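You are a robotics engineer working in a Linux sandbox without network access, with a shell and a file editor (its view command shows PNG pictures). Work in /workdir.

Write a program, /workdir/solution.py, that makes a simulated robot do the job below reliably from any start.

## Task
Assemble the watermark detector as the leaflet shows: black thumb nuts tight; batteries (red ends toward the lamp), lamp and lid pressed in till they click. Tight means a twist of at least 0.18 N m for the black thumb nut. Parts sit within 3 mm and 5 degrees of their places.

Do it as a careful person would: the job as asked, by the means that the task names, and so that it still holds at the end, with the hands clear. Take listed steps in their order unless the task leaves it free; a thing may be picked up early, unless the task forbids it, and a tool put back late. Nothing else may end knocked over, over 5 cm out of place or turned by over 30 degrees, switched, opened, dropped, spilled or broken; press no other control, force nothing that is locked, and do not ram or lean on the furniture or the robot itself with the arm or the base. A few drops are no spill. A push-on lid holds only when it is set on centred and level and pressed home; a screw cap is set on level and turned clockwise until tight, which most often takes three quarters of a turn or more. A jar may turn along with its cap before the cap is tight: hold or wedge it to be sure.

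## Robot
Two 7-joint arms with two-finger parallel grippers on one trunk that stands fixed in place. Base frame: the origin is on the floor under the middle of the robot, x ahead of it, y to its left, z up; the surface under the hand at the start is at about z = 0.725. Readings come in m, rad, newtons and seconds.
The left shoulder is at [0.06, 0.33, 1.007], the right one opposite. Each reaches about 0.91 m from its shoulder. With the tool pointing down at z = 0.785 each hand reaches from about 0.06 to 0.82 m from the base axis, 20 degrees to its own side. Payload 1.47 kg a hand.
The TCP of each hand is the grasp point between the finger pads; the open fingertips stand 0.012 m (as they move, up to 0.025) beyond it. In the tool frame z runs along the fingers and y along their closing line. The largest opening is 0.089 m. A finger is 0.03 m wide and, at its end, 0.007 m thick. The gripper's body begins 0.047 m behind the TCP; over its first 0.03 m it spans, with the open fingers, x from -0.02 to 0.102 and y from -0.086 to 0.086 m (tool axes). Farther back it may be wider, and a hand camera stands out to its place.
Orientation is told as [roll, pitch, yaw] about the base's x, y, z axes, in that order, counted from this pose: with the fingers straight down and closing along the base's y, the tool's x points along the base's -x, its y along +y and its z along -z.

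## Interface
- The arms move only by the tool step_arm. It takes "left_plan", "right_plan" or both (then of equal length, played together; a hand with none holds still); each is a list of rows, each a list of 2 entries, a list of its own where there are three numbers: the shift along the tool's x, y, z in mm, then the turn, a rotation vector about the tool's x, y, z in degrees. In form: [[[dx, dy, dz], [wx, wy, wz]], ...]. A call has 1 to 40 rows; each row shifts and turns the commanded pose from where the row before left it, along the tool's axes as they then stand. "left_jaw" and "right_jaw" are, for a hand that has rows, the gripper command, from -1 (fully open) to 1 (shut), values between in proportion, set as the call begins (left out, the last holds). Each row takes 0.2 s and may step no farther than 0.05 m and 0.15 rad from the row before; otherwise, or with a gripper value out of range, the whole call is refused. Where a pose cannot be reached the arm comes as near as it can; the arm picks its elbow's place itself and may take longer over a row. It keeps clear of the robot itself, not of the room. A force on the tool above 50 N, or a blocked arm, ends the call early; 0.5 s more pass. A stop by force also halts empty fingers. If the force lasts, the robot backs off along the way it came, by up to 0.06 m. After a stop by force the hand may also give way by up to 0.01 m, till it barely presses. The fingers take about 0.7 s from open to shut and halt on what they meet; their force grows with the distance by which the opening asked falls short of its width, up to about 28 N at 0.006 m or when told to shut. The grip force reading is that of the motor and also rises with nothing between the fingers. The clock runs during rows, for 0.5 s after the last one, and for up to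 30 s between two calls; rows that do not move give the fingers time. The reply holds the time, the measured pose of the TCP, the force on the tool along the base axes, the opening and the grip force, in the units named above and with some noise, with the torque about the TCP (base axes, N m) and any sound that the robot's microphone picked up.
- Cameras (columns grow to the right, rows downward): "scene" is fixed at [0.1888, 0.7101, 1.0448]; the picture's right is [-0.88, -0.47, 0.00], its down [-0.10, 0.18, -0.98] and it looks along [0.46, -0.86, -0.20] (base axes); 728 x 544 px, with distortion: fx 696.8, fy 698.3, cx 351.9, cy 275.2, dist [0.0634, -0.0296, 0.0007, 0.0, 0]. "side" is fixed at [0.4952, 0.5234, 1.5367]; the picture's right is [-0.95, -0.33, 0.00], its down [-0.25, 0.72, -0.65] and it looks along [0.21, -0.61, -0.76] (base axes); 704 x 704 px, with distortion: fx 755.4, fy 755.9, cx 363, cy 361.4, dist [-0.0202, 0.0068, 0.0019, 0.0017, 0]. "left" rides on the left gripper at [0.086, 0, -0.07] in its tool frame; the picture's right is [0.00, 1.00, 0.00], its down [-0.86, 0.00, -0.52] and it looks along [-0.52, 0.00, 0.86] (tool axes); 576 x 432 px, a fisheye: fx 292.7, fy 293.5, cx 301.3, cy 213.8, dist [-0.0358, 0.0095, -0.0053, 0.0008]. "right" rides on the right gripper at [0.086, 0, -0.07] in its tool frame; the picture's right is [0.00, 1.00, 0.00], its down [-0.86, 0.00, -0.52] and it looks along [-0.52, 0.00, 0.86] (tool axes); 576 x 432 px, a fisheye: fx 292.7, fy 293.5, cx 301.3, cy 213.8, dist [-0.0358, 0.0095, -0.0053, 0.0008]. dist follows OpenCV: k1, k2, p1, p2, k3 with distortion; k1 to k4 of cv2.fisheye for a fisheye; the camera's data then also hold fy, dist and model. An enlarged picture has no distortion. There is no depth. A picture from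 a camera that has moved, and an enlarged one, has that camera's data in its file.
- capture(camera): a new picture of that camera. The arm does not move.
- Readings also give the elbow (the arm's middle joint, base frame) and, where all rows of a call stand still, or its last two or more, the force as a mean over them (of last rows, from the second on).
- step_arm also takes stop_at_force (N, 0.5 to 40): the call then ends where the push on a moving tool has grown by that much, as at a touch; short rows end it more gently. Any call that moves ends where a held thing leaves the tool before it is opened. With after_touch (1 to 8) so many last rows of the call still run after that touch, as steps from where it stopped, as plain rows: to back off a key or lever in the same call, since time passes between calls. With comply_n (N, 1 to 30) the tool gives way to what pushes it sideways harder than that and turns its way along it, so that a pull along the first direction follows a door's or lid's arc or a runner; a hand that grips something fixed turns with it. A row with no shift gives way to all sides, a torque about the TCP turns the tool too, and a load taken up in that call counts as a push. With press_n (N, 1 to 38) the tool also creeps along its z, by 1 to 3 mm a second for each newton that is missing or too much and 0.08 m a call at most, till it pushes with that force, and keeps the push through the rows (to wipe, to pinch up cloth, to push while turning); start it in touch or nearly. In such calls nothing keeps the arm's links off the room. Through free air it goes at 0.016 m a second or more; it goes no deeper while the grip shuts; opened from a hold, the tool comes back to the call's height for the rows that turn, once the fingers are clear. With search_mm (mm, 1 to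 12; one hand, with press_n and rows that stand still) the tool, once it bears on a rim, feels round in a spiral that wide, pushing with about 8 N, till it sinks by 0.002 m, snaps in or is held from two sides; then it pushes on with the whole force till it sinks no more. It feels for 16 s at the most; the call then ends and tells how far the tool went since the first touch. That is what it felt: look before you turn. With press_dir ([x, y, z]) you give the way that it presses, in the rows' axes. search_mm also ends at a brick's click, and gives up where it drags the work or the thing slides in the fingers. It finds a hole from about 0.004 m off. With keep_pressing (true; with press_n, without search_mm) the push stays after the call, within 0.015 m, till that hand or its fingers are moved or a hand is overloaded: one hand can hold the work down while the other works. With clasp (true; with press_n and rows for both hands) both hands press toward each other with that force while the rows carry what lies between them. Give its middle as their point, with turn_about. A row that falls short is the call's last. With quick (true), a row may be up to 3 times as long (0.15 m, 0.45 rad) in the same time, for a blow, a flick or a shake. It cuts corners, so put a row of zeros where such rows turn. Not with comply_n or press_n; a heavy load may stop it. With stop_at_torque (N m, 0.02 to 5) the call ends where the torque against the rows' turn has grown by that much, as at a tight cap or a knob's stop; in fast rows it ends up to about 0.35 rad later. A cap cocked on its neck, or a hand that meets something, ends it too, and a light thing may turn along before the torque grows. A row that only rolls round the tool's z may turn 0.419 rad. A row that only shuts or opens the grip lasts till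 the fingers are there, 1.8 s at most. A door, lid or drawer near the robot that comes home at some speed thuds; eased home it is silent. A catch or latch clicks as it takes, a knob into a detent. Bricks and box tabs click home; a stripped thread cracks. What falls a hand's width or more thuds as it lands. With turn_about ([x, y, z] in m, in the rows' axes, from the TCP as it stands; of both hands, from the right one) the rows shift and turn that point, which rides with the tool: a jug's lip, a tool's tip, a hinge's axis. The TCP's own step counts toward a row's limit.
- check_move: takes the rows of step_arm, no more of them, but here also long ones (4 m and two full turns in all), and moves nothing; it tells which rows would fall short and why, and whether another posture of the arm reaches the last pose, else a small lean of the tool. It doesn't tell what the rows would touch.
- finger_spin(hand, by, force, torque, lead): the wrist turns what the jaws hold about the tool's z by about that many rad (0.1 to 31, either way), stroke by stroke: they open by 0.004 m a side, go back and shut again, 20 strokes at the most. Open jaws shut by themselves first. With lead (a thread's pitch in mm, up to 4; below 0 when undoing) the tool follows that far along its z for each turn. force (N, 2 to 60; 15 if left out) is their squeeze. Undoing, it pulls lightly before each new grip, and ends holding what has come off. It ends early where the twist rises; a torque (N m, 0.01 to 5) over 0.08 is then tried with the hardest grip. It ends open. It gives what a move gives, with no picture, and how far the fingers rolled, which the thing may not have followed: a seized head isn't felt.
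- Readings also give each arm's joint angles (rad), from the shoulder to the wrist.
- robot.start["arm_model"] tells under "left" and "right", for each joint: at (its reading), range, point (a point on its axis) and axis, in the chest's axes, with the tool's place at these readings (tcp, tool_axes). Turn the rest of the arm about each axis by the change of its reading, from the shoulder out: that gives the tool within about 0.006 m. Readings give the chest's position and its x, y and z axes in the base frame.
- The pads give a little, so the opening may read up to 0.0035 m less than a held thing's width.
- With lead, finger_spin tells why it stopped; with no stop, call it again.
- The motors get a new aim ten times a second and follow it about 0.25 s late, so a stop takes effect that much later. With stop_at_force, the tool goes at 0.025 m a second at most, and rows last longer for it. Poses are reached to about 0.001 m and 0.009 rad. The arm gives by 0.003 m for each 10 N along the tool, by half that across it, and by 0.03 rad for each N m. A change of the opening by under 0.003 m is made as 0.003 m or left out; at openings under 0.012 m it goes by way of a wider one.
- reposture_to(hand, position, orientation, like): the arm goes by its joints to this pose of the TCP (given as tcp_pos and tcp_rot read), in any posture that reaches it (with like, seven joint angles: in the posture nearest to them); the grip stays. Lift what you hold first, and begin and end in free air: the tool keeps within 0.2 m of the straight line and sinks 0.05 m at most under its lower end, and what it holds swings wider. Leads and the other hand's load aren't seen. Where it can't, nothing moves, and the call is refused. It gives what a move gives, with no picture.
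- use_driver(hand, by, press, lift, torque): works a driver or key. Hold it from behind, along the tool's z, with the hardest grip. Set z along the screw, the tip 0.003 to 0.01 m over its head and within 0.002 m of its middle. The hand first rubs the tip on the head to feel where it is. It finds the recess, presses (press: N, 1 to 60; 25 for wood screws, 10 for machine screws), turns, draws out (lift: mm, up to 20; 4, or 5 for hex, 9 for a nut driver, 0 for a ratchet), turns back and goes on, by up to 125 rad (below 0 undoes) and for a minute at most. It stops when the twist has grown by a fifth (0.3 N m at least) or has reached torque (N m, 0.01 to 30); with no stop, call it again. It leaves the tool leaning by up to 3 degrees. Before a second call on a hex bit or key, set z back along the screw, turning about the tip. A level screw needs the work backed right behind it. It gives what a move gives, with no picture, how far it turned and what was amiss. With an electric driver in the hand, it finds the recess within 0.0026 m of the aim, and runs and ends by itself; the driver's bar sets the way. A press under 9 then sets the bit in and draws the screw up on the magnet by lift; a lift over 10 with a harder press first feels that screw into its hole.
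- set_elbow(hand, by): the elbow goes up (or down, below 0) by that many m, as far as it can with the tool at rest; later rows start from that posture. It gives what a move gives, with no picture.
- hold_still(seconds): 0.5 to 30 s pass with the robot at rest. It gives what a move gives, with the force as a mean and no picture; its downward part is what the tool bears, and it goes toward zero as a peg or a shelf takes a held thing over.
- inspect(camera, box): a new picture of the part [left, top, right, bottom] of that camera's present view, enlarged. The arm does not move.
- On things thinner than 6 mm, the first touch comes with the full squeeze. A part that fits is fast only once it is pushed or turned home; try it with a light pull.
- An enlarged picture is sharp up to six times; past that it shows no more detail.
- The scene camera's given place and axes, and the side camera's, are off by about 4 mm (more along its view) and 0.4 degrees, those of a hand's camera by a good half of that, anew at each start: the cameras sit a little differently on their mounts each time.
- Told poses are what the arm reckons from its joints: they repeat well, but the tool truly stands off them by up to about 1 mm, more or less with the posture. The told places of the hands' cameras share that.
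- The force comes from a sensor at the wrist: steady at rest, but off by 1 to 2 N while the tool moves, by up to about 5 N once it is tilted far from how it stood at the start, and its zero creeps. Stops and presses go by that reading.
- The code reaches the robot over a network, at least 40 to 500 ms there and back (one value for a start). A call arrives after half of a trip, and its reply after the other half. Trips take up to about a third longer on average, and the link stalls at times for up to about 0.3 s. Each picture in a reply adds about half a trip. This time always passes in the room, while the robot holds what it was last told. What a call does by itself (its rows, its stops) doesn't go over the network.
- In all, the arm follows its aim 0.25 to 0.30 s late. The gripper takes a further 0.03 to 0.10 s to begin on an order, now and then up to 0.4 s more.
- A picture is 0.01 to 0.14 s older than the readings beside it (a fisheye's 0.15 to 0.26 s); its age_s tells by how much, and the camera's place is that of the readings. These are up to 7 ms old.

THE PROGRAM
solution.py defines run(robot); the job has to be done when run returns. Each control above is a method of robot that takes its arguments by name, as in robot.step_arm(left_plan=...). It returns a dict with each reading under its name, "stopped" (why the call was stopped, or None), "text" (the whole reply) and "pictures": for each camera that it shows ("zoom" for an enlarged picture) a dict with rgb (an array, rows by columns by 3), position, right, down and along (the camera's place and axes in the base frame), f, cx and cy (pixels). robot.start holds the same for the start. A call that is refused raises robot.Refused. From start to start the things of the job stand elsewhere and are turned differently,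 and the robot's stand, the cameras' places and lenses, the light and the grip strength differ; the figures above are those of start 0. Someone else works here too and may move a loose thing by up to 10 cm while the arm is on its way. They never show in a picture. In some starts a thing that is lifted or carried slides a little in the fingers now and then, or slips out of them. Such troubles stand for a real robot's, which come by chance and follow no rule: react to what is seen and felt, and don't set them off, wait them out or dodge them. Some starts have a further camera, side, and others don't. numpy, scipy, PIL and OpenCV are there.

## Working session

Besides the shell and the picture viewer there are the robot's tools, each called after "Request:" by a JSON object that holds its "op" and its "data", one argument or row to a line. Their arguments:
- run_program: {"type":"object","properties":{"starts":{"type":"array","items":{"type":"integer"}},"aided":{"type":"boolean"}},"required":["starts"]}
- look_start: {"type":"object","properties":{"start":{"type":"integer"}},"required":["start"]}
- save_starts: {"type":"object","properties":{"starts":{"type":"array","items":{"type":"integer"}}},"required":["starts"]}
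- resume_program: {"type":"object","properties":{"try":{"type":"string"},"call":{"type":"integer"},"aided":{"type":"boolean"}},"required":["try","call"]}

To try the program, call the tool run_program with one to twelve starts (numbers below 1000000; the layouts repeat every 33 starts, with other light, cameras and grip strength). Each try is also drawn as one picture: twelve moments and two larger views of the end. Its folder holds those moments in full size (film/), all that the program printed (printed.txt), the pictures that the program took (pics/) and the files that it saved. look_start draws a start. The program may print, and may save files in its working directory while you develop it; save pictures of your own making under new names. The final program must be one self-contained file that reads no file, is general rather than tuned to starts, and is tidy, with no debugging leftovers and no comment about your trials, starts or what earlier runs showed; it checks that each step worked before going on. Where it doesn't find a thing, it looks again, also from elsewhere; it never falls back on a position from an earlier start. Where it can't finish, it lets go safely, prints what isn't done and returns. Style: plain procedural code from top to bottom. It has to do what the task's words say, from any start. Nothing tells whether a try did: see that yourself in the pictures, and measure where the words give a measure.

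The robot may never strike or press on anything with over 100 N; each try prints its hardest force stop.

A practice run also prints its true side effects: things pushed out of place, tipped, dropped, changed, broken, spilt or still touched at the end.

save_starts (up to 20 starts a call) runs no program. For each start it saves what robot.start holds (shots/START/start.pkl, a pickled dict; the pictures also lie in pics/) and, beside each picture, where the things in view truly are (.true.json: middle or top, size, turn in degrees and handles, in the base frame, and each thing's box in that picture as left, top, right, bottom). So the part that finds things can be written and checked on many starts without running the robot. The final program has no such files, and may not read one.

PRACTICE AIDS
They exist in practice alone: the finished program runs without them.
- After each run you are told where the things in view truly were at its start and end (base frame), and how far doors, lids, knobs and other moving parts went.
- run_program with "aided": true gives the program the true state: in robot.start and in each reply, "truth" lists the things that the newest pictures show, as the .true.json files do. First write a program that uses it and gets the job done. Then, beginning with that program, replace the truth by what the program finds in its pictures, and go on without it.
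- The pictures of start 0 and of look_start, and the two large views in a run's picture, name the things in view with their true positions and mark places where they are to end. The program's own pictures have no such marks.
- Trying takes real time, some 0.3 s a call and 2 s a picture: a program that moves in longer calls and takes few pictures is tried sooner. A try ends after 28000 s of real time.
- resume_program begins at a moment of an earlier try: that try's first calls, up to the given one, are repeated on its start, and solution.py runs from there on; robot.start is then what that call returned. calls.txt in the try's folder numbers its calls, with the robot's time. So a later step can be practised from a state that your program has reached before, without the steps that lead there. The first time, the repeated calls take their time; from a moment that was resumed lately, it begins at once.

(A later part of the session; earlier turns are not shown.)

```bash
cd /workdir && cat src/c_vision.py src/d_motion.py
```

```text
# ---------------------------------------------------------------- seeing

def camera_of(picture):
    T = pose(picture["position"])
    T[:3, :3] = Rotation.from_matrix(np.stack([picture[k] for k in ("right", "down", "along")], 1)).as_matrix()
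    return T


def make_view(picture, tool, gap, mount, usual_tint=None):
    """A picture with its corrected camera pose, its colours counted from the table's, and the fingers in it."""
    told = camera_of(picture)
    rgb = picture["rgb"].astype(np.float32)
    level = np.log(cv2.GaussianBlur(rgb, (0, 0), 0.9) + 8)
    tint = np.stack([level[..., 0] - level[..., 1], level[..., 2] - level[..., 1], level[..., 1]], -1)
    few = tint[::4, ::4].reshape(-1, 3)
    table = np.array([-0.15, -0.14, 4.8], np.float32) if usual_tint is None else usual_tint.copy()
    for leeway in (0.16, 0.08, 0.05) if usual_tint is None else (0.06,):
        green = few[(norm(few[:, :2] - table[:2], axis=1) < leeway) & (few[:, 2] > 3.6)]
        if len(green) > 0.08 * len(few):
            table = np.median(green, 0)
    return SimpleNamespace(lens=picture, told=told, camera=told @ mount, rgb=rgb, tint=tint - table, table=table,
                           tool=tool, hand=(gripper(gap), tool))


def pixels(view, points):
    lens = view.lens
    p = apply(inv(view.camera), points)
    x, y, z = p[..., 0], p[..., 1], p[..., 2]
    if lens.get("model") == "fisheye":
        r = np.maximum(np.hypot(x, y), 1e-9)
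        t, k = np.minimum(np.arctan2(r, z), 1.5), lens["dist"]
        scale = np.where(t < 1.0, t * (1 + k[0] * t ** 2 + k[1] * t ** 4 + k[2] * t ** 6 + k[3] * t ** 8), 9) / r
    else:
        scale = 1 / np.maximum(z, 1e-3)
    return np.stack([lens["f"] * x * scale + lens["cx"], lens.get("fy", lens["f"]) * y * scale + lens["cy"]], -1)


def in_picture(view, uv, margin=4):
    height, width = view.rgb.shape[:2]
    return (uv.min(-1) > margin) & (uv[..., 0] < width - margin) & (uv[..., 1] < height - margin)


def sample(image, uv):
    flat = uv.astype(np.float32).reshape(len(uv), -1, 2)
    values = cv2.remap(image, flat[..., 0], flat[..., 1], cv2.INTER_LINEAR, borderMode=cv2.BORDER_REPLICATE)
    return values.reshape(uv.shape[:-1] + image.shape[2:])


def likeness(tint, colour):
    c = COLOUR_TABLE[colour]
    hue = ((tint[..., 0] - c[..., 0]) ** 2 + (tint[..., 1] - c[..., 1]) ** 2) / c[..., 3] ** 2
    return np.exp(-0.5 * (hue + ((tint[..., 2] - c[..., 2]) / c[..., 4]) ** 2))


def cast(bodies, eye, targets):
    """What the rays from eye to the targets meet first: distance, running number of the solid, and colour."""
    rays = unit(targets - eye)
    depth, owner = np.full(len(rays), np.inf), np.full(len(rays), -1)
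    colours = []
    for solids, T in bodies:
        start, d = apply(inv(T), eye), rays @ T[:3, :3]
        d[np.abs(d) < 1e-9] = 1e-9
        for s in solids:
            o = start - s.centre
            t1, t2 = (-s.half - o) / d, (s.half - o) / d
            near, far = np.minimum(t1, t2).max(1), np.maximum(t1, t2).min(1)
            if s.axis is not None:
                k = [(s.axis + 1) % 3, (s.axis + 2) % 3]
                a, b = (d[:, k] ** 2).sum(1), d[:, k] @ o[k]
                square = b * b - a * (o[k] @ o[k] - s.half[k[0]] ** 2)
                root = np.sqrt(np.maximum(square, 0))
                near = np.maximum(near, (-b - root) / a)
                far = np.where(square > 0, np.minimum(far, (-b + root) / a), -1)
            hit = (near < far) & (near > 0) & (near < depth)
            depth[hit], owner[hit] = near[hit], len(colours)
            colours.append(s.colour)
    return depth, owner, np.array(colours + [COLOUR_INDEX["table"]])[owner]


def outline(thing, T, view, others, most=10000):
    """The thing's edge points that this view should show, with the colours on either side of them."""
    K = thing.edges[::1 + len(thing.edges) // most]
    eye = view.camera[:3, 3]
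    place, bevel, side, own = apply(T, K[:, :3]), K[:, 12:13], K[:, 13], K[:, 14]
    along, first, second = (K[:, i:i + 3] @ T[:3, :3].T for i in (3, 6, 9))
    to_eye = unit(eye - place)
    a, b = (first * to_eye).sum(1), (second * to_eye).sum(1)
    out = unit(np.cross(along, to_eye))
    out *= np.where(side != 0, side, np.sign((out * (first + second)).sum(1)))[:, None]
    rim = (a * b < 0) | (side != 0)
    crease = (a > 0.2) & (b > 0.2) & thing.creases & (own == 0)
    place = place + bevel * np.where(rim[:, None], out, (first + second) / np.sqrt(2))
    step = 0.4 * MM + 0.42 * bevel * (side == 0)[:, None]
    keep = (rim | crease) & (np.abs((along * to_eye).sum(1)) < 0.93) & in_picture(view, pixels(view, place), 8)
    place, along, out, own, step, crease = (x[keep] for x in (place, along, out, own, step, crease))
    n = len(place)
    depth, owner, colour = cast([(thing.solids, T)] + others, eye, np.r_[place - 0.3 * MM * out, place + step * out])
    open_side = depth[n:] > norm(place - eye, axis=1) - 6 * MM
    keep = (owner[:n] == own) & open_side & ((colour[:n] != colour[n:]) | crease)
    return SimpleNamespace(place=place[keep], along=along[keep], out=out[keep], inner=colour[:n][keep],
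                           outer=colour[n:][keep], count=int(keep.sum()))


def find_edges(view, seen, reach):
    """Looks across each expected edge for the real one: pixel, direction in px^-1 m, offset, whether it was found."""
    uv = pixels(view, seen.place)
    along = pixels(view, seen.place + seen.along * MM) - uv
    across = unit(along)[:, ::-1] * [-1, 1]
    scale = ((pixels(view, seen.place + seen.out * MM) - uv) * across).sum(1) / MM
    across, scale = across * np.sign(scale)[:, None], np.maximum(np.abs(scale), 100)
    pixel = 1 / np.median(scale)
    blur, reach = max(0.16 * MM, 0.8 * pixel), max(reach, 2 * pixel)
    step = blur / 1.6
    count = int(reach / step) + 5
    offsets = np.arange(-count, count + 1) * step
    spread = np.linspace(-1, 1, 5) * max(1, 1.5 * pixel / MM)
    grid = (uv[:, None, None] + (across * scale[:, None])[:, None, None] * offsets[None, :, None, None]
            + along[:, None, None] * spread[None, None, :, None])
    profile = sample(view.rgb, grid).mean(2)
    slope = gaussian_filter1d(profile, 1.6, axis=1, order=1) * 5 / (profile.mean(1, keepdims=True) + 12)
    change = np.stack([2 * (slope[..., 0] - slope[..., 1]), 2 * (slope[..., 2] - slope[..., 1]), slope.mean(-1)], -1)
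    inner, outer = COLOUR_TABLE[seen.inner], COLOUR_TABLE[seen.outer]
    expected = (outer[:, :3] - inner[:, :3]) * [2, 2, 1]
    sure = (norm(expected, axis=1) > 0.6) & (np.maximum(inner[:, 4], outer[:, 4]) < 1)
    strength = norm(change, axis=2)
    strength[sure[:, None] & ((change * expected[:, None]).sum(2) < 0)] = 0
    merit = np.sqrt(strength) * np.exp(-0.5 * (offsets / reach) ** 2)
    merit[(strength < np.roll(strength, 1, 1)) | (strength < np.roll(strength, -1, 1))] = 0
    merit[:, :4] = merit[:, -4:] = 0
    rows, k = np.arange(len(uv)), np.clip(merit.argmax(1), 1, 2 * count - 1)
    before, peak, after = strength[rows, k - 1], strength[rows, k], strength[rows, k + 1]
    offset = offsets[k] + step * np.clip(0.5 * (before - after) / np.minimum(before - 2 * peak + after, -1e-6), -1, 1)
    found = (merit[rows, k] > 0) & (peak > np.clip(0.15 * norm(expected, axis=1), 0.06, 0.2))
    return uv + across * (scale * offset)[:, None], across / scale[:, None], offset, found, pixel


def fit(thing, guess, view, others, leeway, reaches=(3, 1.6, 0.9, 0.6), axes=np.eye(3)):
    """Draws the model onto the picture's edges. leeway is how far it may go from the guess, along and about
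    the axes, in mm and degrees. Gives the pose and the share of its edges that the picture bears out."""
    stiffness = np.diag(1 / (np.array(leeway) * np.repeat([MM, DEG], 3)) ** 2)
    frame = np.eye(4)
    frame[:3, :3], frame[:3, 3] = axes, guess[:3, 3]
    local = inv(frame) @ guess
    x, share = np.zeros(6), 0.0
    for reach in reaches:
        T = frame @ twist(x) @ local
        seen = outline(thing, T, view, others + [view.hand])
        if seen.count < 10:
            return guess, 0.0
        target, across, _, found, pixel = find_edges(view, seen, reach * MM)
        points = apply(inv(T), seen.place)
        misses = [((pixels(view, apply(frame @ twist(x + dx) @ local, points)) - target) * across).sum(1)
                  for dx in np.r_[np.zeros((1, 6)), np.eye(6) * 1e-4]]
        miss, slope = misses[0], (np.array(misses[1:]) - misses[0]).T / 1e-4
        dx = np.zeros(6)
        for width in (1, 0.5, 0.3, 0.2, 0.2):
            scatter = max(width * reach * MM, 0.4 * pixel)
            weight = found / (1 + ((miss + slope @ dx) / scatter) ** 2) ** 2 / max(0.3 * MM, 0.7 * pixel) ** 2
            dx = -np.linalg.solve(slope.T @ (slope * weight[:, None]) + stiffness,
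                                  slope.T @ (weight * miss) + stiffness @ x)
        x = x + dx
        share = np.mean(found & (np.abs(miss + slope @ dx) < max(0.35 * MM, 0.8 * pixel)))
    return frame @ twist(x) @ local, share


def colour_match(thing, T, view, others):
    """How well the picture's colours agree with the thing standing there, from 0 to 1."""
    eye, radius = view.camera[:3, 3], norm(thing.half)
    grid = np.stack(np.meshgrid(*[np.linspace(-radius, radius, 44)] * 2), -1).reshape(-1, 2)
    points = T[:3, 3] + grid @ view.camera[:3, :2].T
    _, owner, colour = cast([(thing.solids, T)] + others + [view.hand], eye, points)
    uv = pixels(view, points)
    mine = (owner >= 0) & (owner < len(thing.solids)) & in_picture(view, uv) & (colour != COLOUR_INDEX["open"])
    if mine.sum() < 8:
        return 0.0
    match = np.minimum(3 * likeness(sample(view.tint, uv[mine]), colour[mine]), 1)
    score = np.mean(match) * np.mean([match[colour[mine] == c].mean() for c in set(colour[mine])]) ** 0.5
    if thing.marks:
        spots = pixels(view, apply(T, np.array([place for place, _ in thing.marks]) * MM))
        hue = sample(view.tint, spots)[:, :2]
        wanted = COLOUR_TABLE[[COLOUR_INDEX[colour] for _, colour in thing.marks], :2]
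        score *= 0.8 + 0.2 * np.tanh(4 * ((hue - hue.mean(0)) * (wanted - wanted.mean(0))).mean())
    return score


def top_view(view, z, low, high, step):
    """The picture laid onto the level plane at z: colours, and where it shows that plane at all."""
    x, y = np.meshgrid(np.arange(low[0], high[0], step), np.arange(low[1], high[1], step), indexing="ij")
    points = np.stack([x, y, np.full_like(x, z)], -1)
    uv = pixels(view, points)
    coarse = points[::3, ::3]
    hidden = cast([view.hand], view.camera[:3, 3], coarse.reshape(-1, 3))[1].reshape(coarse.shape[:2]) >= 0
    hidden = np.kron(maximum_filter(hidden, 3), np.ones((3, 3), bool))[:x.shape[0], :x.shape[1]]
    return sample(view.tint, uv), in_picture(view, uv) & ~hidden


def blobs(thing, z, view, low, high, most):
    """The likeliest places for the thing by its colour alone."""
    step = 2.5 * MM
    tint, shown = top_view(view, z, low, high, step)
    colours = {s.colour for s in thing.solids[:2]} - {COLOUR_INDEX["open"], COLOUR_INDEX["shadow"]}
    like = np.max([likeness(tint, c) for c in colours], 0) * shown
    size = int(1.7 * np.sqrt(max(thing.half[0], 6 * MM) * thing.half[1]) / step) | 1
    table = likeness(tint, COLOUR_INDEX["table"]) * shown
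    score = cv2.blur(like, (size, size)) - cv2.blur(like, (2 * size + 5, 2 * size + 5))
    score *= np.minimum(cv2.blur(table, (2 * size + 9, 2 * size + 9)) * 4, 1)
    peaks = np.argwhere((score == maximum_filter(score, size + 2)) & (score > max(0.04, 0.3 * score.max())))
    peaks = peaks[np.argsort(-score[tuple(peaks.T)])[:most]]
    return np.array(low) + peaks * step


def scan(thing, resting, xy, view, radius):
    """Tries the resting pose at all headings and places round xy; gives the best few."""
    size = norm(thing.half)
    step = max(MM, size / 55)
    z = resting[2, 3] + 0.5 * (np.abs(resting[2, :3]) @ thing.half)
    slack, margin = int(radius / step), int(1.5 * size / step) + 4
    low = np.array(xy) - (slack + margin) * step
    tint, shown = top_view(view, z, low, low + (2 * (slack + margin) + 0.5) * step, step)
    smooth = cv2.GaussianBlur(tint * np.float32([2, 2, 0.8]), (0, 0), 0.9)
    gx, gy = np.gradient(smooth, axis=0), np.gradient(smooth, axis=1)
    edges = np.array([norm(gx * np.cos(a) + gy * np.sin(a), axis=2) for a in np.arange(8) * np.pi / 8])
    edges = np.maximum(edges - 0.7 * np.roll(edges, 4, 0), 0)
    faint = 0.01 + 0.05 * norm(COLOUR_TABLE[thing.solids[0].colour, :3] * [2, 2, 0.8])
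    edges = (edges / (edges + faint) * shown).astype(np.float32)
    likes = {s.colour: np.float32(0.5) * likeness(tint, s.colour) * shown for s in thing.solids}
    eye, width = view.camera[:3, 3], 2 * slack + 1
    period = max(thing.period, DEG) if resting[2, 2] > 0.99 else 2 * np.pi
    tries = []
    for yaw in np.arange(0, period - 1e-6, min(2.5 * step / size, 7.5 * DEG)):
        T = pose((xy[0], xy[1], 0), yaw) @ resting
        seen = outline(thing, T, view, [], most=700)
        if seen.count < 8:
            continue
        edge, beside, inside = ((eye + (p - eye) * ((z - eye[2]) / (p[:, 2:] - eye[2])))[:, :2] for p in (
            seen.place, seen.place + seen.along * MM, seen.place - seen.out * 1.5 * MM))
        ways = np.round(np.arctan2(*(beside - edge).T[::-1]) / (np.pi / 8) + 4).astype(int) % 8
        edge, inside = (np.clip(np.round((p - low) / step).astype(int) - slack, 0, 2 * margin) for p in (edge, inside))
        score = np.zeros((width, width), np.float32)
        for way, (i, j), (k, m), colour in zip(ways, edge, inside, seen.inner):
            score += edges[way, i:i + width, j:j + width]
            score += likes[colour][k:k + width, m:m + width]
        best = np.unravel_index(score.argmax(), score.shape)
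        tries.append((score.max() / seen.count, yaw, shifted(T, np.r_[(np.array(best) - slack) * step, 0])))
    chosen = []
    for score, yaw, T in sorted(tries, key=lambda t: -t[0]):
        apart = all(abs(wrap((yaw - other) * 2 * np.pi / period)) * period / (2 * np.pi) > 0.5 for other, _ in chosen)
        if apart and len(chosen) < 2 and score > 0.85 * max(t[0] for t in tries):
            chosen.append((yaw, T))
    return [T for _, T in chosen]


def judge(thing, guess, view, leeway=(10, 10, 3, 0.3, 0.3, 10), others=(), reaches=(3, 1.6, 0.9, 0.6)):
    """Fits a thing that lies loose; gives its pose and a score from 0 to 1."""
    others = list(others)
    if thing is FILTER and guess[2, 2] > 0.9 and guess[2, 3] < TABLE + 36 * MM:
        others.append((FILTER_HOLDER, guess))
    T, share = fit(thing, guess, view, others, leeway, reaches)
    whole = outline(thing, T, view, others + [view.hand]).count / (1 + outline(
        thing, T, SimpleNamespace(**{**vars(view), "camera": facing(view.camera, T[:3, 3])}), others).count)
    return T, share * colour_match(thing, T, view, others) * min(1.0, 0.3 + whole)


def facing(camera, point):
    """The camera turned on the spot so as to look at the point."""
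    T = camera.copy()
    T[:3, :3] = Rotation.align_vectors([point - camera[:3, 3]], [camera[:3, 2]])[0].as_matrix() @ camera[:3, :3]
    return T


def search(thing, restings, view, low, high, most=4):
    """All sightings of the thing in this part of the table, as (score, pose), the best first."""
    sightings = []
    for resting in restings:
        for xy in blobs(thing, resting[2, 3] + 3 * MM, view, low, high, most):
            for guess in scan(thing, resting, xy, view, 12 * MM + 0.3 * thing.half.max()):
                T, score = judge(thing, guess, view)
                sightings.append((score, T))
    return distinct(sightings)


def distinct(sightings):
    kept = []
    for score, T in sorted(sightings, key=lambda s: -s[0]):
        if all(norm(T[:2, 3] - other[:2, 3]) > 13 * MM for _, other in kept):
            kept.append((score, T))
    return kept


def lying(height, pitch=0, roll=0):
    return pose((0, 0, TABLE + height * MM), 0, pitch * DEG, roll * DEG)


USUAL_REST = {BASE.name: lying(0), STAMP.name: lying(4), BLOCK.name: lying(10), FRAME.name: lying(15),
              NUT.name: lying(6.5), FILTER.name: lying(31), LAMP.name: lying(16), BATTERY.name: lying(11),
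              LID.name: lying(9)}


# ---------------------------------------------------------------- moving

world = SimpleNamespace()
FINGERS_DOWN = np.diag([-1.0, 1.0, -1.0, 1.0])
SHOULDER = {"left": np.array([0.06, 0.33, 1.007]), "right": np.array([0.06, -0.33, 1.007])}
UPPER_ARM, FOREARM, WRIST_OFFSET, WRIST_TO_TCP = 0.2977, 0.3512, 0.076, 0.247
WIDE_OPEN = 0.089
TRAVEL = TABLE + 0.15
STILL = [[0.0, 0.0, 0.0], [0.0, 0.0, 0.0]]


def tool(hand):
    roll, pitch, yaw = world.reading[hand + "_tcp_rot"]
    return pose(world.reading[hand + "_tcp_pos"], yaw, pitch, roll) @ FINGERS_DOWN


def opening(hand):
    return world.reading[hand + "_finger_gap"]


def dot(a, b):
    return (a * b).sum(-1, keepdims=True)


def wrist(hand, position, z):
    """With the elbow up: the arm's stretch as a share of its length, the tool's x where the last joint is in the
    middle of its range, and the cosine between forearm and tool."""
    flange = position - WRIST_TO_TCP * z - SHOULDER[hand]
    forearm = unit(flange)
    for _ in range(3):
        ahead = unit(forearm - dot(forearm, z) * z)
        line = flange - WRIST_OFFSET * ahead
        length = norm(line, axis=-1, keepdims=True)
        bend = 0.22 + np.arccos(np.clip((length ** 2 + FOREARM ** 2 - UPPER_ARM ** 2) / (2 * length * FOREARM), -1, 1))
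        forearm = unit(line) * np.cos(bend) - unit(UP - dot(UP, unit(line)) * unit(line)) * np.sin(bend)
    return length[..., 0] / (UPPER_ARM + FOREARM), ahead, dot(forearm, z)[..., 0]


def roll_of(hand, T):
    ahead = wrist(hand, T[..., :3, 3], T[..., :3, 2])[1]
    return np.arctan2(-dot(ahead, T[..., :3, 1]), dot(ahead, T[..., :3, 0]))[..., 0]


def strain(hand, T):
    """What it costs the arm to hold these tool poses: 0 at ease, infinite out of reach."""
    stretch, _, in_line = wrist(hand, T[..., :3, 3], T[..., :3, 2])
    roll = np.abs(roll_of(hand, T))
    out = T[..., :3, 3] - WRIST_TO_TCP * T[..., :3, 2] - SHOULDER[hand]
    across = np.arctan2(-out[..., 1] * np.sign(SHOULDER[hand][1]), out[..., 0])
    cost = np.maximum(stretch - 0.93, 0) * 25 + np.maximum(roll - 2.6, 0) * 3 + np.maximum(across - 0.6, 0) * 3
    return np.where((stretch < 0.985) & (roll < 2.95) & (in_line < 0.93) & (across < 0.9), cost, np.inf)


def rolled(hand, position, z, roll):
    """The tool pose at this place, pointing along z, with the last joint rolled so far."""
    ahead = wrist(hand, np.array(position), z)[1]
    x = ahead * np.cos(roll) + np.cross(z, ahead) * np.sin(roll)
    T = np.eye(4)
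    T[:3] = np.stack([x, np.cross(z, x), z, position], 1)
    return T


def straight(start, end, step, turn=0.1):
    """Poses at even steps from start to end."""
    by = untwist(inv(start) @ end)
    count = int(max(norm(by[:3]) / step, norm(by[3:]) / turn)) + 1
    return [start @ twist(by * (i + 1) / count) for i in range(count)]


def swing(hand, start, end, step):
    """Poses from start to end that turn the way round which the last joint allows."""
    joint = world.reading[hand + "_joint angles"][6] * (1 if hand == "right" else -1)
    first, last = joint + wrap(roll_of(hand, start) - joint), roll_of(hand, end)
    tilt = norm(end[:3, 2] - start[:3, 2])
    count = int(max(norm(end[:3, 3] - start[:3, 3]) / step, abs(last - first) / 0.12, tilt / 0.08)) + 1
    path = []
    for share in np.arange(1, count + 1) / count:
        between = start + (end - start) * share
        T = rolled(hand, between[:3, 3], unit(between[:3, 2]), first + (last - first) * share)
        path += straight(path[-1] if path else start, T, 0.048, 0.145)
    return path


def play(hand, path, gap=None, settle=0, **options):
    """Runs the hand along the poses; gap is the opening asked of the fingers. Tells whether it was stopped."""
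    poses = [world.aim[hand]] + list(path)
    steps = [untwist(inv(a) @ b) for a, b in zip(poses, poses[1:])]
    rows = [[(s[:3] / MM).tolist(), (s[3:] / DEG).tolist()] for s in steps] + [STILL] * settle
    if gap is not None:
        options[hand + "_jaw"] = float(np.clip(1 - 2 * gap / WIDE_OPEN, -1, 1))
    for first in range(0, len(rows), 40):
        world.reading = world.robot.step_arm(**{hand + "_plan": rows[first:first + 40]}, **options)
        if world.reading["stopped"]:
            break
    stopped = bool(world.reading["stopped"])
    world.aim[hand] = tool(hand) if stopped or "press_n" in options else poses[-1]
    return stopped


def move(hand, target, step=0.03, **options):
    return play(hand, straight(world.aim[hand], target, step), **options)


def at_height(T, z):
    return shifted(T, UP * (z - T[2, 3]))


def travel(hand, target, gap=None, step=0.04):
    """Goes up, across and down to the target, and comes to rest there."""
    start = world.aim[hand]
    high_start, high_end = (at_height(T, max(T[2, 3], TRAVEL)) for T in (start, target))
    near = untwist(inv(start) @ target)
    if norm(near[:3]) < 0.03 and norm(near[3:]) < 0.3:
        path = straight(start, target, step)
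    else:
        path = straight(start, high_start, step) + swing(hand, high_start, high_end, step)
        path += straight(high_end, target, step)
    if play(hand, path, gap, settle=2):
        raise Trouble(f"the {hand} hand was stopped on its way ({world.reading['stopped']})")
    off = untwist(inv(tool(hand)) @ target)
    if norm(off[:3]) > 4 * MM or norm(off[3:]) > 3 * DEG:
        world.aim[hand] = tool(hand)
        log(world.reading["text"], off)
        raise Trouble(f"the {hand} hand did not get where it was sent")


def park(hand):
    side = 1 if hand == "left" else -1
    target = rolled(hand, (0.36, 0.44 * side, TABLE + 0.27), -UP, 0.0)
    if norm(world.aim[hand][:3, 3] - target[:3, 3]) > 0.02:
        travel(hand, rolled(hand, target[:3, 3], -UP, np.clip(roll_of(hand, world.aim[hand]), -1.5, 1.5)))


def use(hand):
    park("right" if hand == "left" else "left")


def home_in(hand, target, within=0.3 * MM, tries=6):
    """The joints stick and slip by about a millimetre: nudges the aim till the measured pose is on target."""
    for _ in range(tries):
        now = tool(hand)
        shift = target[:3, 3] - now[:3, 3]
        turn = Rotation.from_matrix(target[:3, :3] @ now[:3, :3].T).as_rotvec()
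        if norm(shift[:2]) < within and abs(shift[2]) < 0.7 * MM and norm(turn) < 0.4 * DEG:
            return
        aim = shifted(world.aim[hand], shift * (1.0 if norm(shift) > 1.5 * MM else 0.7))
        aim[:3, :3] = Rotation.from_rotvec(0.8 * turn).as_matrix() @ aim[:3, :3]
        move(hand, aim, settle=1)


def look(hand, point=None, radius=None):
    """A view from the hand's camera: all of it, or enlarged round the point."""
    if point is None:
        picture = world.robot.capture(camera=hand)["pictures"][hand]
    else:
        camera = tool(hand) @ world.camera_in_tool[hand] @ world.mount[hand]
        lens = world.lens[hand]
        height, width = lens["rgb"].shape[:2]
        middle = pixels(SimpleNamespace(lens=lens, camera=camera), point)
        half = int(np.clip(lens["f"] * np.arctan2(radius, norm(point - camera[:3, 3])), 48, 170))
        u, v = (int(np.clip(m, half, size - half)) for m, size in zip(middle, (width, height)))
        picture = world.robot.inspect(camera=hand, box=[u - half, v - half, u + half, v + half])["pictures"]["zoom"]
    return make_view(picture, tool(hand), opening(hand), world.mount[hand], world.tint.get(hand))
```

```bash
cd /workdir && cat src/e_plan.py src/f_job.py
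```

```text
# ---------------------------------------------------------------- choosing grasps

# seat: the part's middle in the base's frame; rim: how far above its seat it may first touch something;
# drop: how far above its seat the fingers may let go of it. All in millimetres.
Step = namedtuple("Step", "thing seat rim drop clicks")
STEPS = [
    Step(STAMP, (POCKET, 0, PLATE + 4), 16, 0, False),
    Step(BLOCK, (POCKET, 0, PLATE + 18), 8, 0, False),
    Step(FRAME, (POCKET, 0, PLATE + 31), 16, 0, False),
    Step(NUT, (POCKET, -POST, PLATE + 40.5), 10, 0, False),
    Step(NUT, (POCKET, POST, PLATE + 40.5), 10, 0, False),
    Step(FILTER, (SLOT, 0, PLATE + 21), 16, 0, False),
    Step(LAMP, (SOCKET, 0, PLATE + 16), 6, 0, True),
    Step(BATTERY, (TRAY, -9.5, PLATE + 7), 9, 6, True),
    Step(BATTERY, (TRAY, 9.5, PLATE + 7), 9, 6, True),
    Step(LID, (TRAY, 0, PLATE + 9), 14, 0, True),
]
TILTS = np.array([0, 12, -12, 24, -24, 36, -36, 48, -48]) * DEG
PAD = np.array([(x, 0, -z) for x in np.linspace(-15, 15, 16) for z in range(38)]) * MM
CAMERA_AND_WRIST = [box((70, 112), (-22, 22), (-104, -62), "finger"), box((27, 90), (-9, 9), (-150, -85), "finger"),
                    box((-48, 48), (-52, 52), (-300, -130), "finger")]


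def seat_of(step):
    return pose(np.array(step.seat) * MM)


def built(count):
    """The solids of the base with its first parts in, in the base's frame."""
    return [(BASE.solids, np.eye(4))] + [(step.thing.solids, seat_of(step)) for step in STEPS[:count]]


def assembly(count):
    return [(solids, world.base @ T) for solids, T in built(count)]


def clearance(tools, gaps, bodies):
    """The least distance between the hand, at each of these poses and openings, and the bodies."""
    room = np.full(len(tools), np.inf)
    if not bodies:
        return room
    centres = np.array([apply(T, s.centre) for solids, T in bodies for s in solids])
    frames = np.array([T[:3, :3] for solids, T in bodies for _ in solids])
    halves = np.array([s.half for solids, _ in bodies for s in solids])
    gaps = np.broadcast_to(np.round(gaps, 4), room.shape)
    for gap in np.unique(gaps):
        hand = gripper(min(gap, WIDE_OPEN)) + CAMERA_AND_WRIST
        middle, half = np.array([s.centre for s in hand]).T, np.array([s.half for s in hand]).T
        chosen = np.flatnonzero(gaps == gap)
        for some in np.array_split(chosen, 1 + len(chosen) * len(centres) // 4000):
            R, p = tools[some, None, :3, :3], tools[some, None, :3, 3]
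            theirs = frames.swapaxes(-1, -2) @ R
            mine = np.broadcast_to(np.eye(3), theirs.shape)
            crossed = np.cross(mine[..., None, :], theirs[..., None, :, :]).reshape(theirs.shape[:2] + (9, 3))
            axes = np.concatenate([mine, theirs, unit(crossed)], 2)
            apart = axes @ ((centres - p)[..., None, :] @ R).swapaxes(-1, -2) - axes @ middle
            extent = np.abs(axes @ theirs.swapaxes(-1, -2)) @ halves[..., None] + np.abs(axes) @ half
            room[some] = (np.abs(apart) - extent).max(2).min((1, 2))
    return room


def crowding(room, least):
    return np.where(room > least, np.exp(-np.maximum(room - least, 0) / (1.5 * least)), np.inf)


def symmetries(thing):
    """The turns that leave the thing as it was."""
    if thing is NUT:
        return [pose(yaw=a) for a in np.arange(0, 360, 30) * DEG]
    if thing is BATTERY:
        return [pose(roll=a) for a in np.arange(-60, 61, 12) * DEG]
    return [pose(yaw=yaw, roll=roll) for yaw in ([0] if thing is LAMP else [0, np.pi])
            for roll in ([0, np.pi] if thing in (BLOCK, FRAME, FILTER) else [0])]


def grasps(thing, T):
    """Ways to grip the thing as it lies at T: tool poses in its own frame, the widths gripped, and costs."""
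    height = np.abs(T[2, :3]) @ thing.half
    axes = {LAMP.name: (1, 2), BATTERY.name: (0,)}.get(thing.name, range(3))
    lines = [(np.arctan2(T[1, k], T[0, k]) + turn, 2 * thing.half[k], k) for k in axes for turn in (0, np.pi)
             if abs(T[2, k]) < 0.3 and thing.half[k] < 35 * MM]
    if thing is NUT and abs(T[2, 2]) > 0.9:
        lines = [(turn, 2 * thing.half[0], 0) for turn in np.arange(0, 360, 30) * DEG]
    depths = [d * MM for d in (13, 9.5, 6.5, 3) if d * MM < T[2, 3] + height - TABLE - 0.9 * MM][:2]
    rows = []
    for (line, width, k), tilt, depth, aside in product(lines, TILTS, depths, (0, -6, 6) if thing is BATTERY else [0]):
        hand = pose(yaw=line - np.pi / 2, pitch=tilt) @ FINGERS_DOWN
        pad = apply(hand, PAD + UP * reach_of_tips(width))
        lift = height - depth - pad[:, 2].min()
        middle = pad[pad[:, 2] + lift < height].mean(0)
        hand[:3, 3] = T[:3, 3] + [-middle[0], -middle[1], lift] + aside * MM * unit(hand[:3, 0] * [1, 1, 0])
        wanted = 9.5 * MM if thing in (NUT, BATTERY) else depths[0]
        cost = (tilt / 0.6) ** 2 + abs(depth - wanted) * 60 + abs(aside) * 0.03 + (thing is FILTER and k > 0)
        rows.append((inv(T) @ hand, width, cost))
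    if not rows:
        raise Trouble(f"the {thing.name} lies so that the fingers cannot grip it")
    return [np.array(column) for column in zip(*rows)]


def letting_go(width):
    return np.maximum(width + 6 * MM, 14 * MM)


def seatings(number, T):
    """The grasps of a part lying at T with which the fingers have room at its seat."""
    step = STEPS[number]
    key = (number, tuple(np.round(T[2, :3])), round((T[2, 3] - TABLE) / (4 * MM)))
    if key not in world.seatings:
        grip, width, cost = grasps(step.thing, T)
        seats = seat_of(step) @ np.array(symmetries(step.thing))
        tools = seats[:, None] @ grip
        lean = np.arccos(np.clip(-tools[..., 2, 2], -1, 1))
        i, j = np.nonzero((lean < (2 if step.thing is NUT else 50) * DEG) & (np.abs(tools[..., 2, 1]) < 0.1))
        room = clearance(pose(UP * step.drop * MM) @ tools[i, j], letting_go(width[j]), built(number))
        total = cost[j] + (lean[i, j] / 0.6) ** 2 + crowding(room, 0.8 * MM)
        i, j, total = (x[np.isfinite(total)] for x in (i, j, total))
        world.seatings[key] = SimpleNamespace(grip=grip[j], width=width[j], seat=seats[i], cost=total)
    return world.seatings[key]


def effort(hand, tools):
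    """The cost of working at these tool poses and of coming down to them."""
    high = tools.copy()
    high[..., 2, 3] = TRAVEL
    return (strain(hand, tools) + strain(hand, high)) / 2


def surroundings(part=None):
    """What stands on the table apart from the base and this part."""
    return world.leaflets + [(other.bulk, other.pose) for other in world.loose if other is not part] + [
        stand for stand in world.stands if part is None or norm(stand[1][:2, 3] - part.pose[:2, 3]) > 20 * MM]


def nearby(bodies, point, distance=0.25):
    return [(solids, T) for solids, T in bodies
            if any(norm(apply(T, s.centre)[:2] - point[:2]) < distance + norm(s.half) for s in solids)]


def picking_costs(part, T, grip, width):
    bodies = nearby(surroundings(part) + [([box((-103, 103), (-52, 52), (0, 44), "white"),
                                            box((18, 87), (-50, 50), (0, 70), "white")], world.base)], T[:3, 3])
    crowded = crowding(clearance(T @ grip, width + 12 * MM, bodies), 3 * MM)
    return {hand: crowded + effort(hand, T @ grip) for hand in HANDS}


def direct_way(number, part, T, base, picking=None):
    """The cheapest way for one hand to take the part from T to its seat; None if there is none."""
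    ways = seatings(number, T)
    picking = picking or picking_costs(part, T, ways.grip, ways.width)
    tools = base @ ways.seat @ ways.grip
    costs = np.array([ways.cost + picking[hand] + effort(hand, tools) for hand in HANDS])
    open_ways = np.isfinite(costs).any(0)
    costs[:, open_ways] += crowding(clearance(tools[open_ways], ways.width[open_ways] + 6 * MM, world.leaflets), 8 * MM)
    if not np.isfinite(costs).any():
        return None
    h, k = np.unravel_index(costs.argmin(), costs.shape)
    return SimpleNamespace(hand=HANDS[h], grip=ways.grip[k], width=ways.width[k], seat=ways.seat[k], cost=costs[h, k])


# ---------------------------------------------------------------- the job

def begin(robot):
    world.robot, world.reading = robot, robot.start
    world.aim = {hand: tool(hand) for hand in HANDS}
    world.lens = {hand: robot.start["pictures"][hand] for hand in HANDS}
    world.camera_in_tool = {hand: inv(tool(hand)) @ camera_of(world.lens[hand]) for hand in HANDS}
    world.mount = {hand: np.eye(4) for hand in HANDS}
    world.tint = {hand: make_view(world.lens[hand], tool(hand), WIDE_OPEN, np.eye(4)).table for hand in HANDS}
    world.seatings, world.leaflets, world.stands, world.loose = {}, [], [], []


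def viewpoint(hand, point, distance, roll):
    """The tool pose, fingers down, from which the camera looks straight at the point."""
    T = rolled(hand, point + UP * 0.1, -UP, roll)
    return shifted(T, point - apply(T @ world.camera_in_tool[hand], UP * distance))


def calibrate(hand):
    """Finds how the camera truly sits on the hand, from views of the base from several sides."""
    use(hand)
    middle = apply(world.base, UP * PLATE * MM)
    targets = np.array([viewpoint(hand, middle, 0.24, roll) for roll in np.arange(-2.6, 2.61, 0.2)])
    targets = targets[np.isfinite(strain(hand, targets)) & (clearance(targets, WIDE_OPEN, world.leaflets) > 0.02)]
    if len(targets) < 8:
        return False
    targets = targets[np.linspace(0, len(targets) - 1, 4).astype(int)]
    if roll_of(hand, world.aim[hand]) > 0:
        targets = targets[::-1]
    sights = []
    for target in targets:
        travel(hand, target, WIDE_OPEN)
        view = look(hand, middle, 0.11)
        T, share = fit(BASE, world.base, view, [], (10, 10, 10, 3, 3, 3), (6, 3, 1.6, 0.9, 0.6, 0.6))
        show("cal", view, [(BASE, T)], share)
        if share > 0.5:
            sights.append((view.told, inv(view.camera) @ T))
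    if len(sights) < 3:
        return False

    def misses(x):
        base = pose((x[6], x[7], TABLE), x[8])
        rows = [untwist(inv(base) @ told @ twist(x[:6]) @ seen) / np.repeat([0.4 * MM, 0.003], 3) for told, seen in sights]
        return np.concatenate(rows + [x[:6] / np.repeat([4 * MM, 0.005], 3)])

    x = least_squares(misses, np.r_[np.zeros(6), world.base[:2, 3], heading(world.base)], loss="soft_l1", x_scale=MM).x
    world.mount[hand], world.base = twist(x[:6]), pose((x[6], x[7], TABLE), x[8])
    log("mount", hand, x[:6] * 1000, "res", misses(x)[:-6].reshape(-1, 6))
    return True


def pick(way, part):
    hand, thing = way.hand, part.thing
    use(hand)
    travel(hand, shifted(part.pose @ way.grip, UP * 0.05), min(way.width + 30 * MM, WIDE_OPEN))
    view = look(hand, part.pose[:3, 3], norm(thing.half) + 15 * MM)
    part.pose, score = judge(thing, part.pose, view, (10, 10, 0.2, 0.3, 0.3, 10))
    show("pick", view, [(thing, part.pose)], score)
    target = part.pose @ way.grip
    move(hand, shifted(target, UP * 0.03), gap=way.width + 12 * MM, settle=1)
    if move(hand, shifted(target, UP * MM), 0.005, stop_at_force=6, settle=1):
        raise Trouble(f"the fingers met something on the way down to the {thing.name}")
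    home_in(hand, target, 0.7 * MM, 3)
    play(hand, [], 0.0, settle=1)
    held = inv(tool(hand)) @ part.pose
    log("gap", opening(hand), way.width)
    if abs(opening(hand) - way.width + MM) > 3 * MM:
        raise Trouble(f"the fingers did not close on the {thing.name}")
    usual = inv(way.grip)
    along = untwist(held @ way.grip)
    held = twist(along * [1, 0, 1, 0, 1, 0]) @ usual
    move(hand, shifted(world.aim[hand], UP * 0.02), 0.007)
    return held


def measure(hand, number, held):
    """Sees the held part and the base in one picture; gives the part's pose in the tool frame."""
    step = STEPS[number]
    T = tool(hand) @ held
    view = look(hand, (T[:3, 3] + apply(world.base, np.array(step.seat) * MM)) / 2, 0.065)
    world.base, share = fit(BASE, at_height(world.base, TABLE), view, assembly(number)[1:] + [(step.thing.solids, T)],
                            (3, 3, 0.1, 0.03, 0.03, 2))
    T2, share2 = fit(step.thing, T, view, assembly(number), (2, 1, 0.3, 0.5, 1, 0.5), axes=tool(hand)[:3, :3])
    show("place", view, [(BASE, world.base), (step.thing, T2)], (share, share2), assembly(number)[1:] + [(step.thing.solids, T2)])
    log("  base", world.base[:3, 3] * 1000, heading(world.base) / DEG, "in hand moved", untwist(inv(tool(hand)) @ T2 @ inv(held)) * np.repeat([1000, 57.3], 3))
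    return inv(tool(hand)) @ T2


def seat_error(hand, held, seat):
    return untwist(inv(world.base @ seat_of_plain(seat)) @ tool(hand) @ held @ inv(seat) @ seat_of_plain(seat)) * np.repeat([1000, 57.3], 3)


def seat_of_plain(seat):
    return pose(seat[:3, 3])


def place(way, number, held):
    hand, step = way.hand, STEPS[number]

    def above(height):
        return shifted(world.base @ way.seat @ inv(held), UP * height * MM)

    travel(hand, above(step.rim + 14))
    held = measure(hand, number, held)
    move(hand, above(step.rim + 3), 0.005, settle=2)
    held = measure(hand, number, held)
    home_in(hand, above(step.rim + 2.5))
    log("  over", seat_error(hand, held, way.seat))
    stopped = move(hand, shifted(world.aim[hand], -UP * (step.rim + 4) * MM), 0.002, stop_at_force=5, settle=1)
    log("  down", stopped, seat_error(hand, held, way.seat), world.reading[hand + "_contact_force"])
    return held
```

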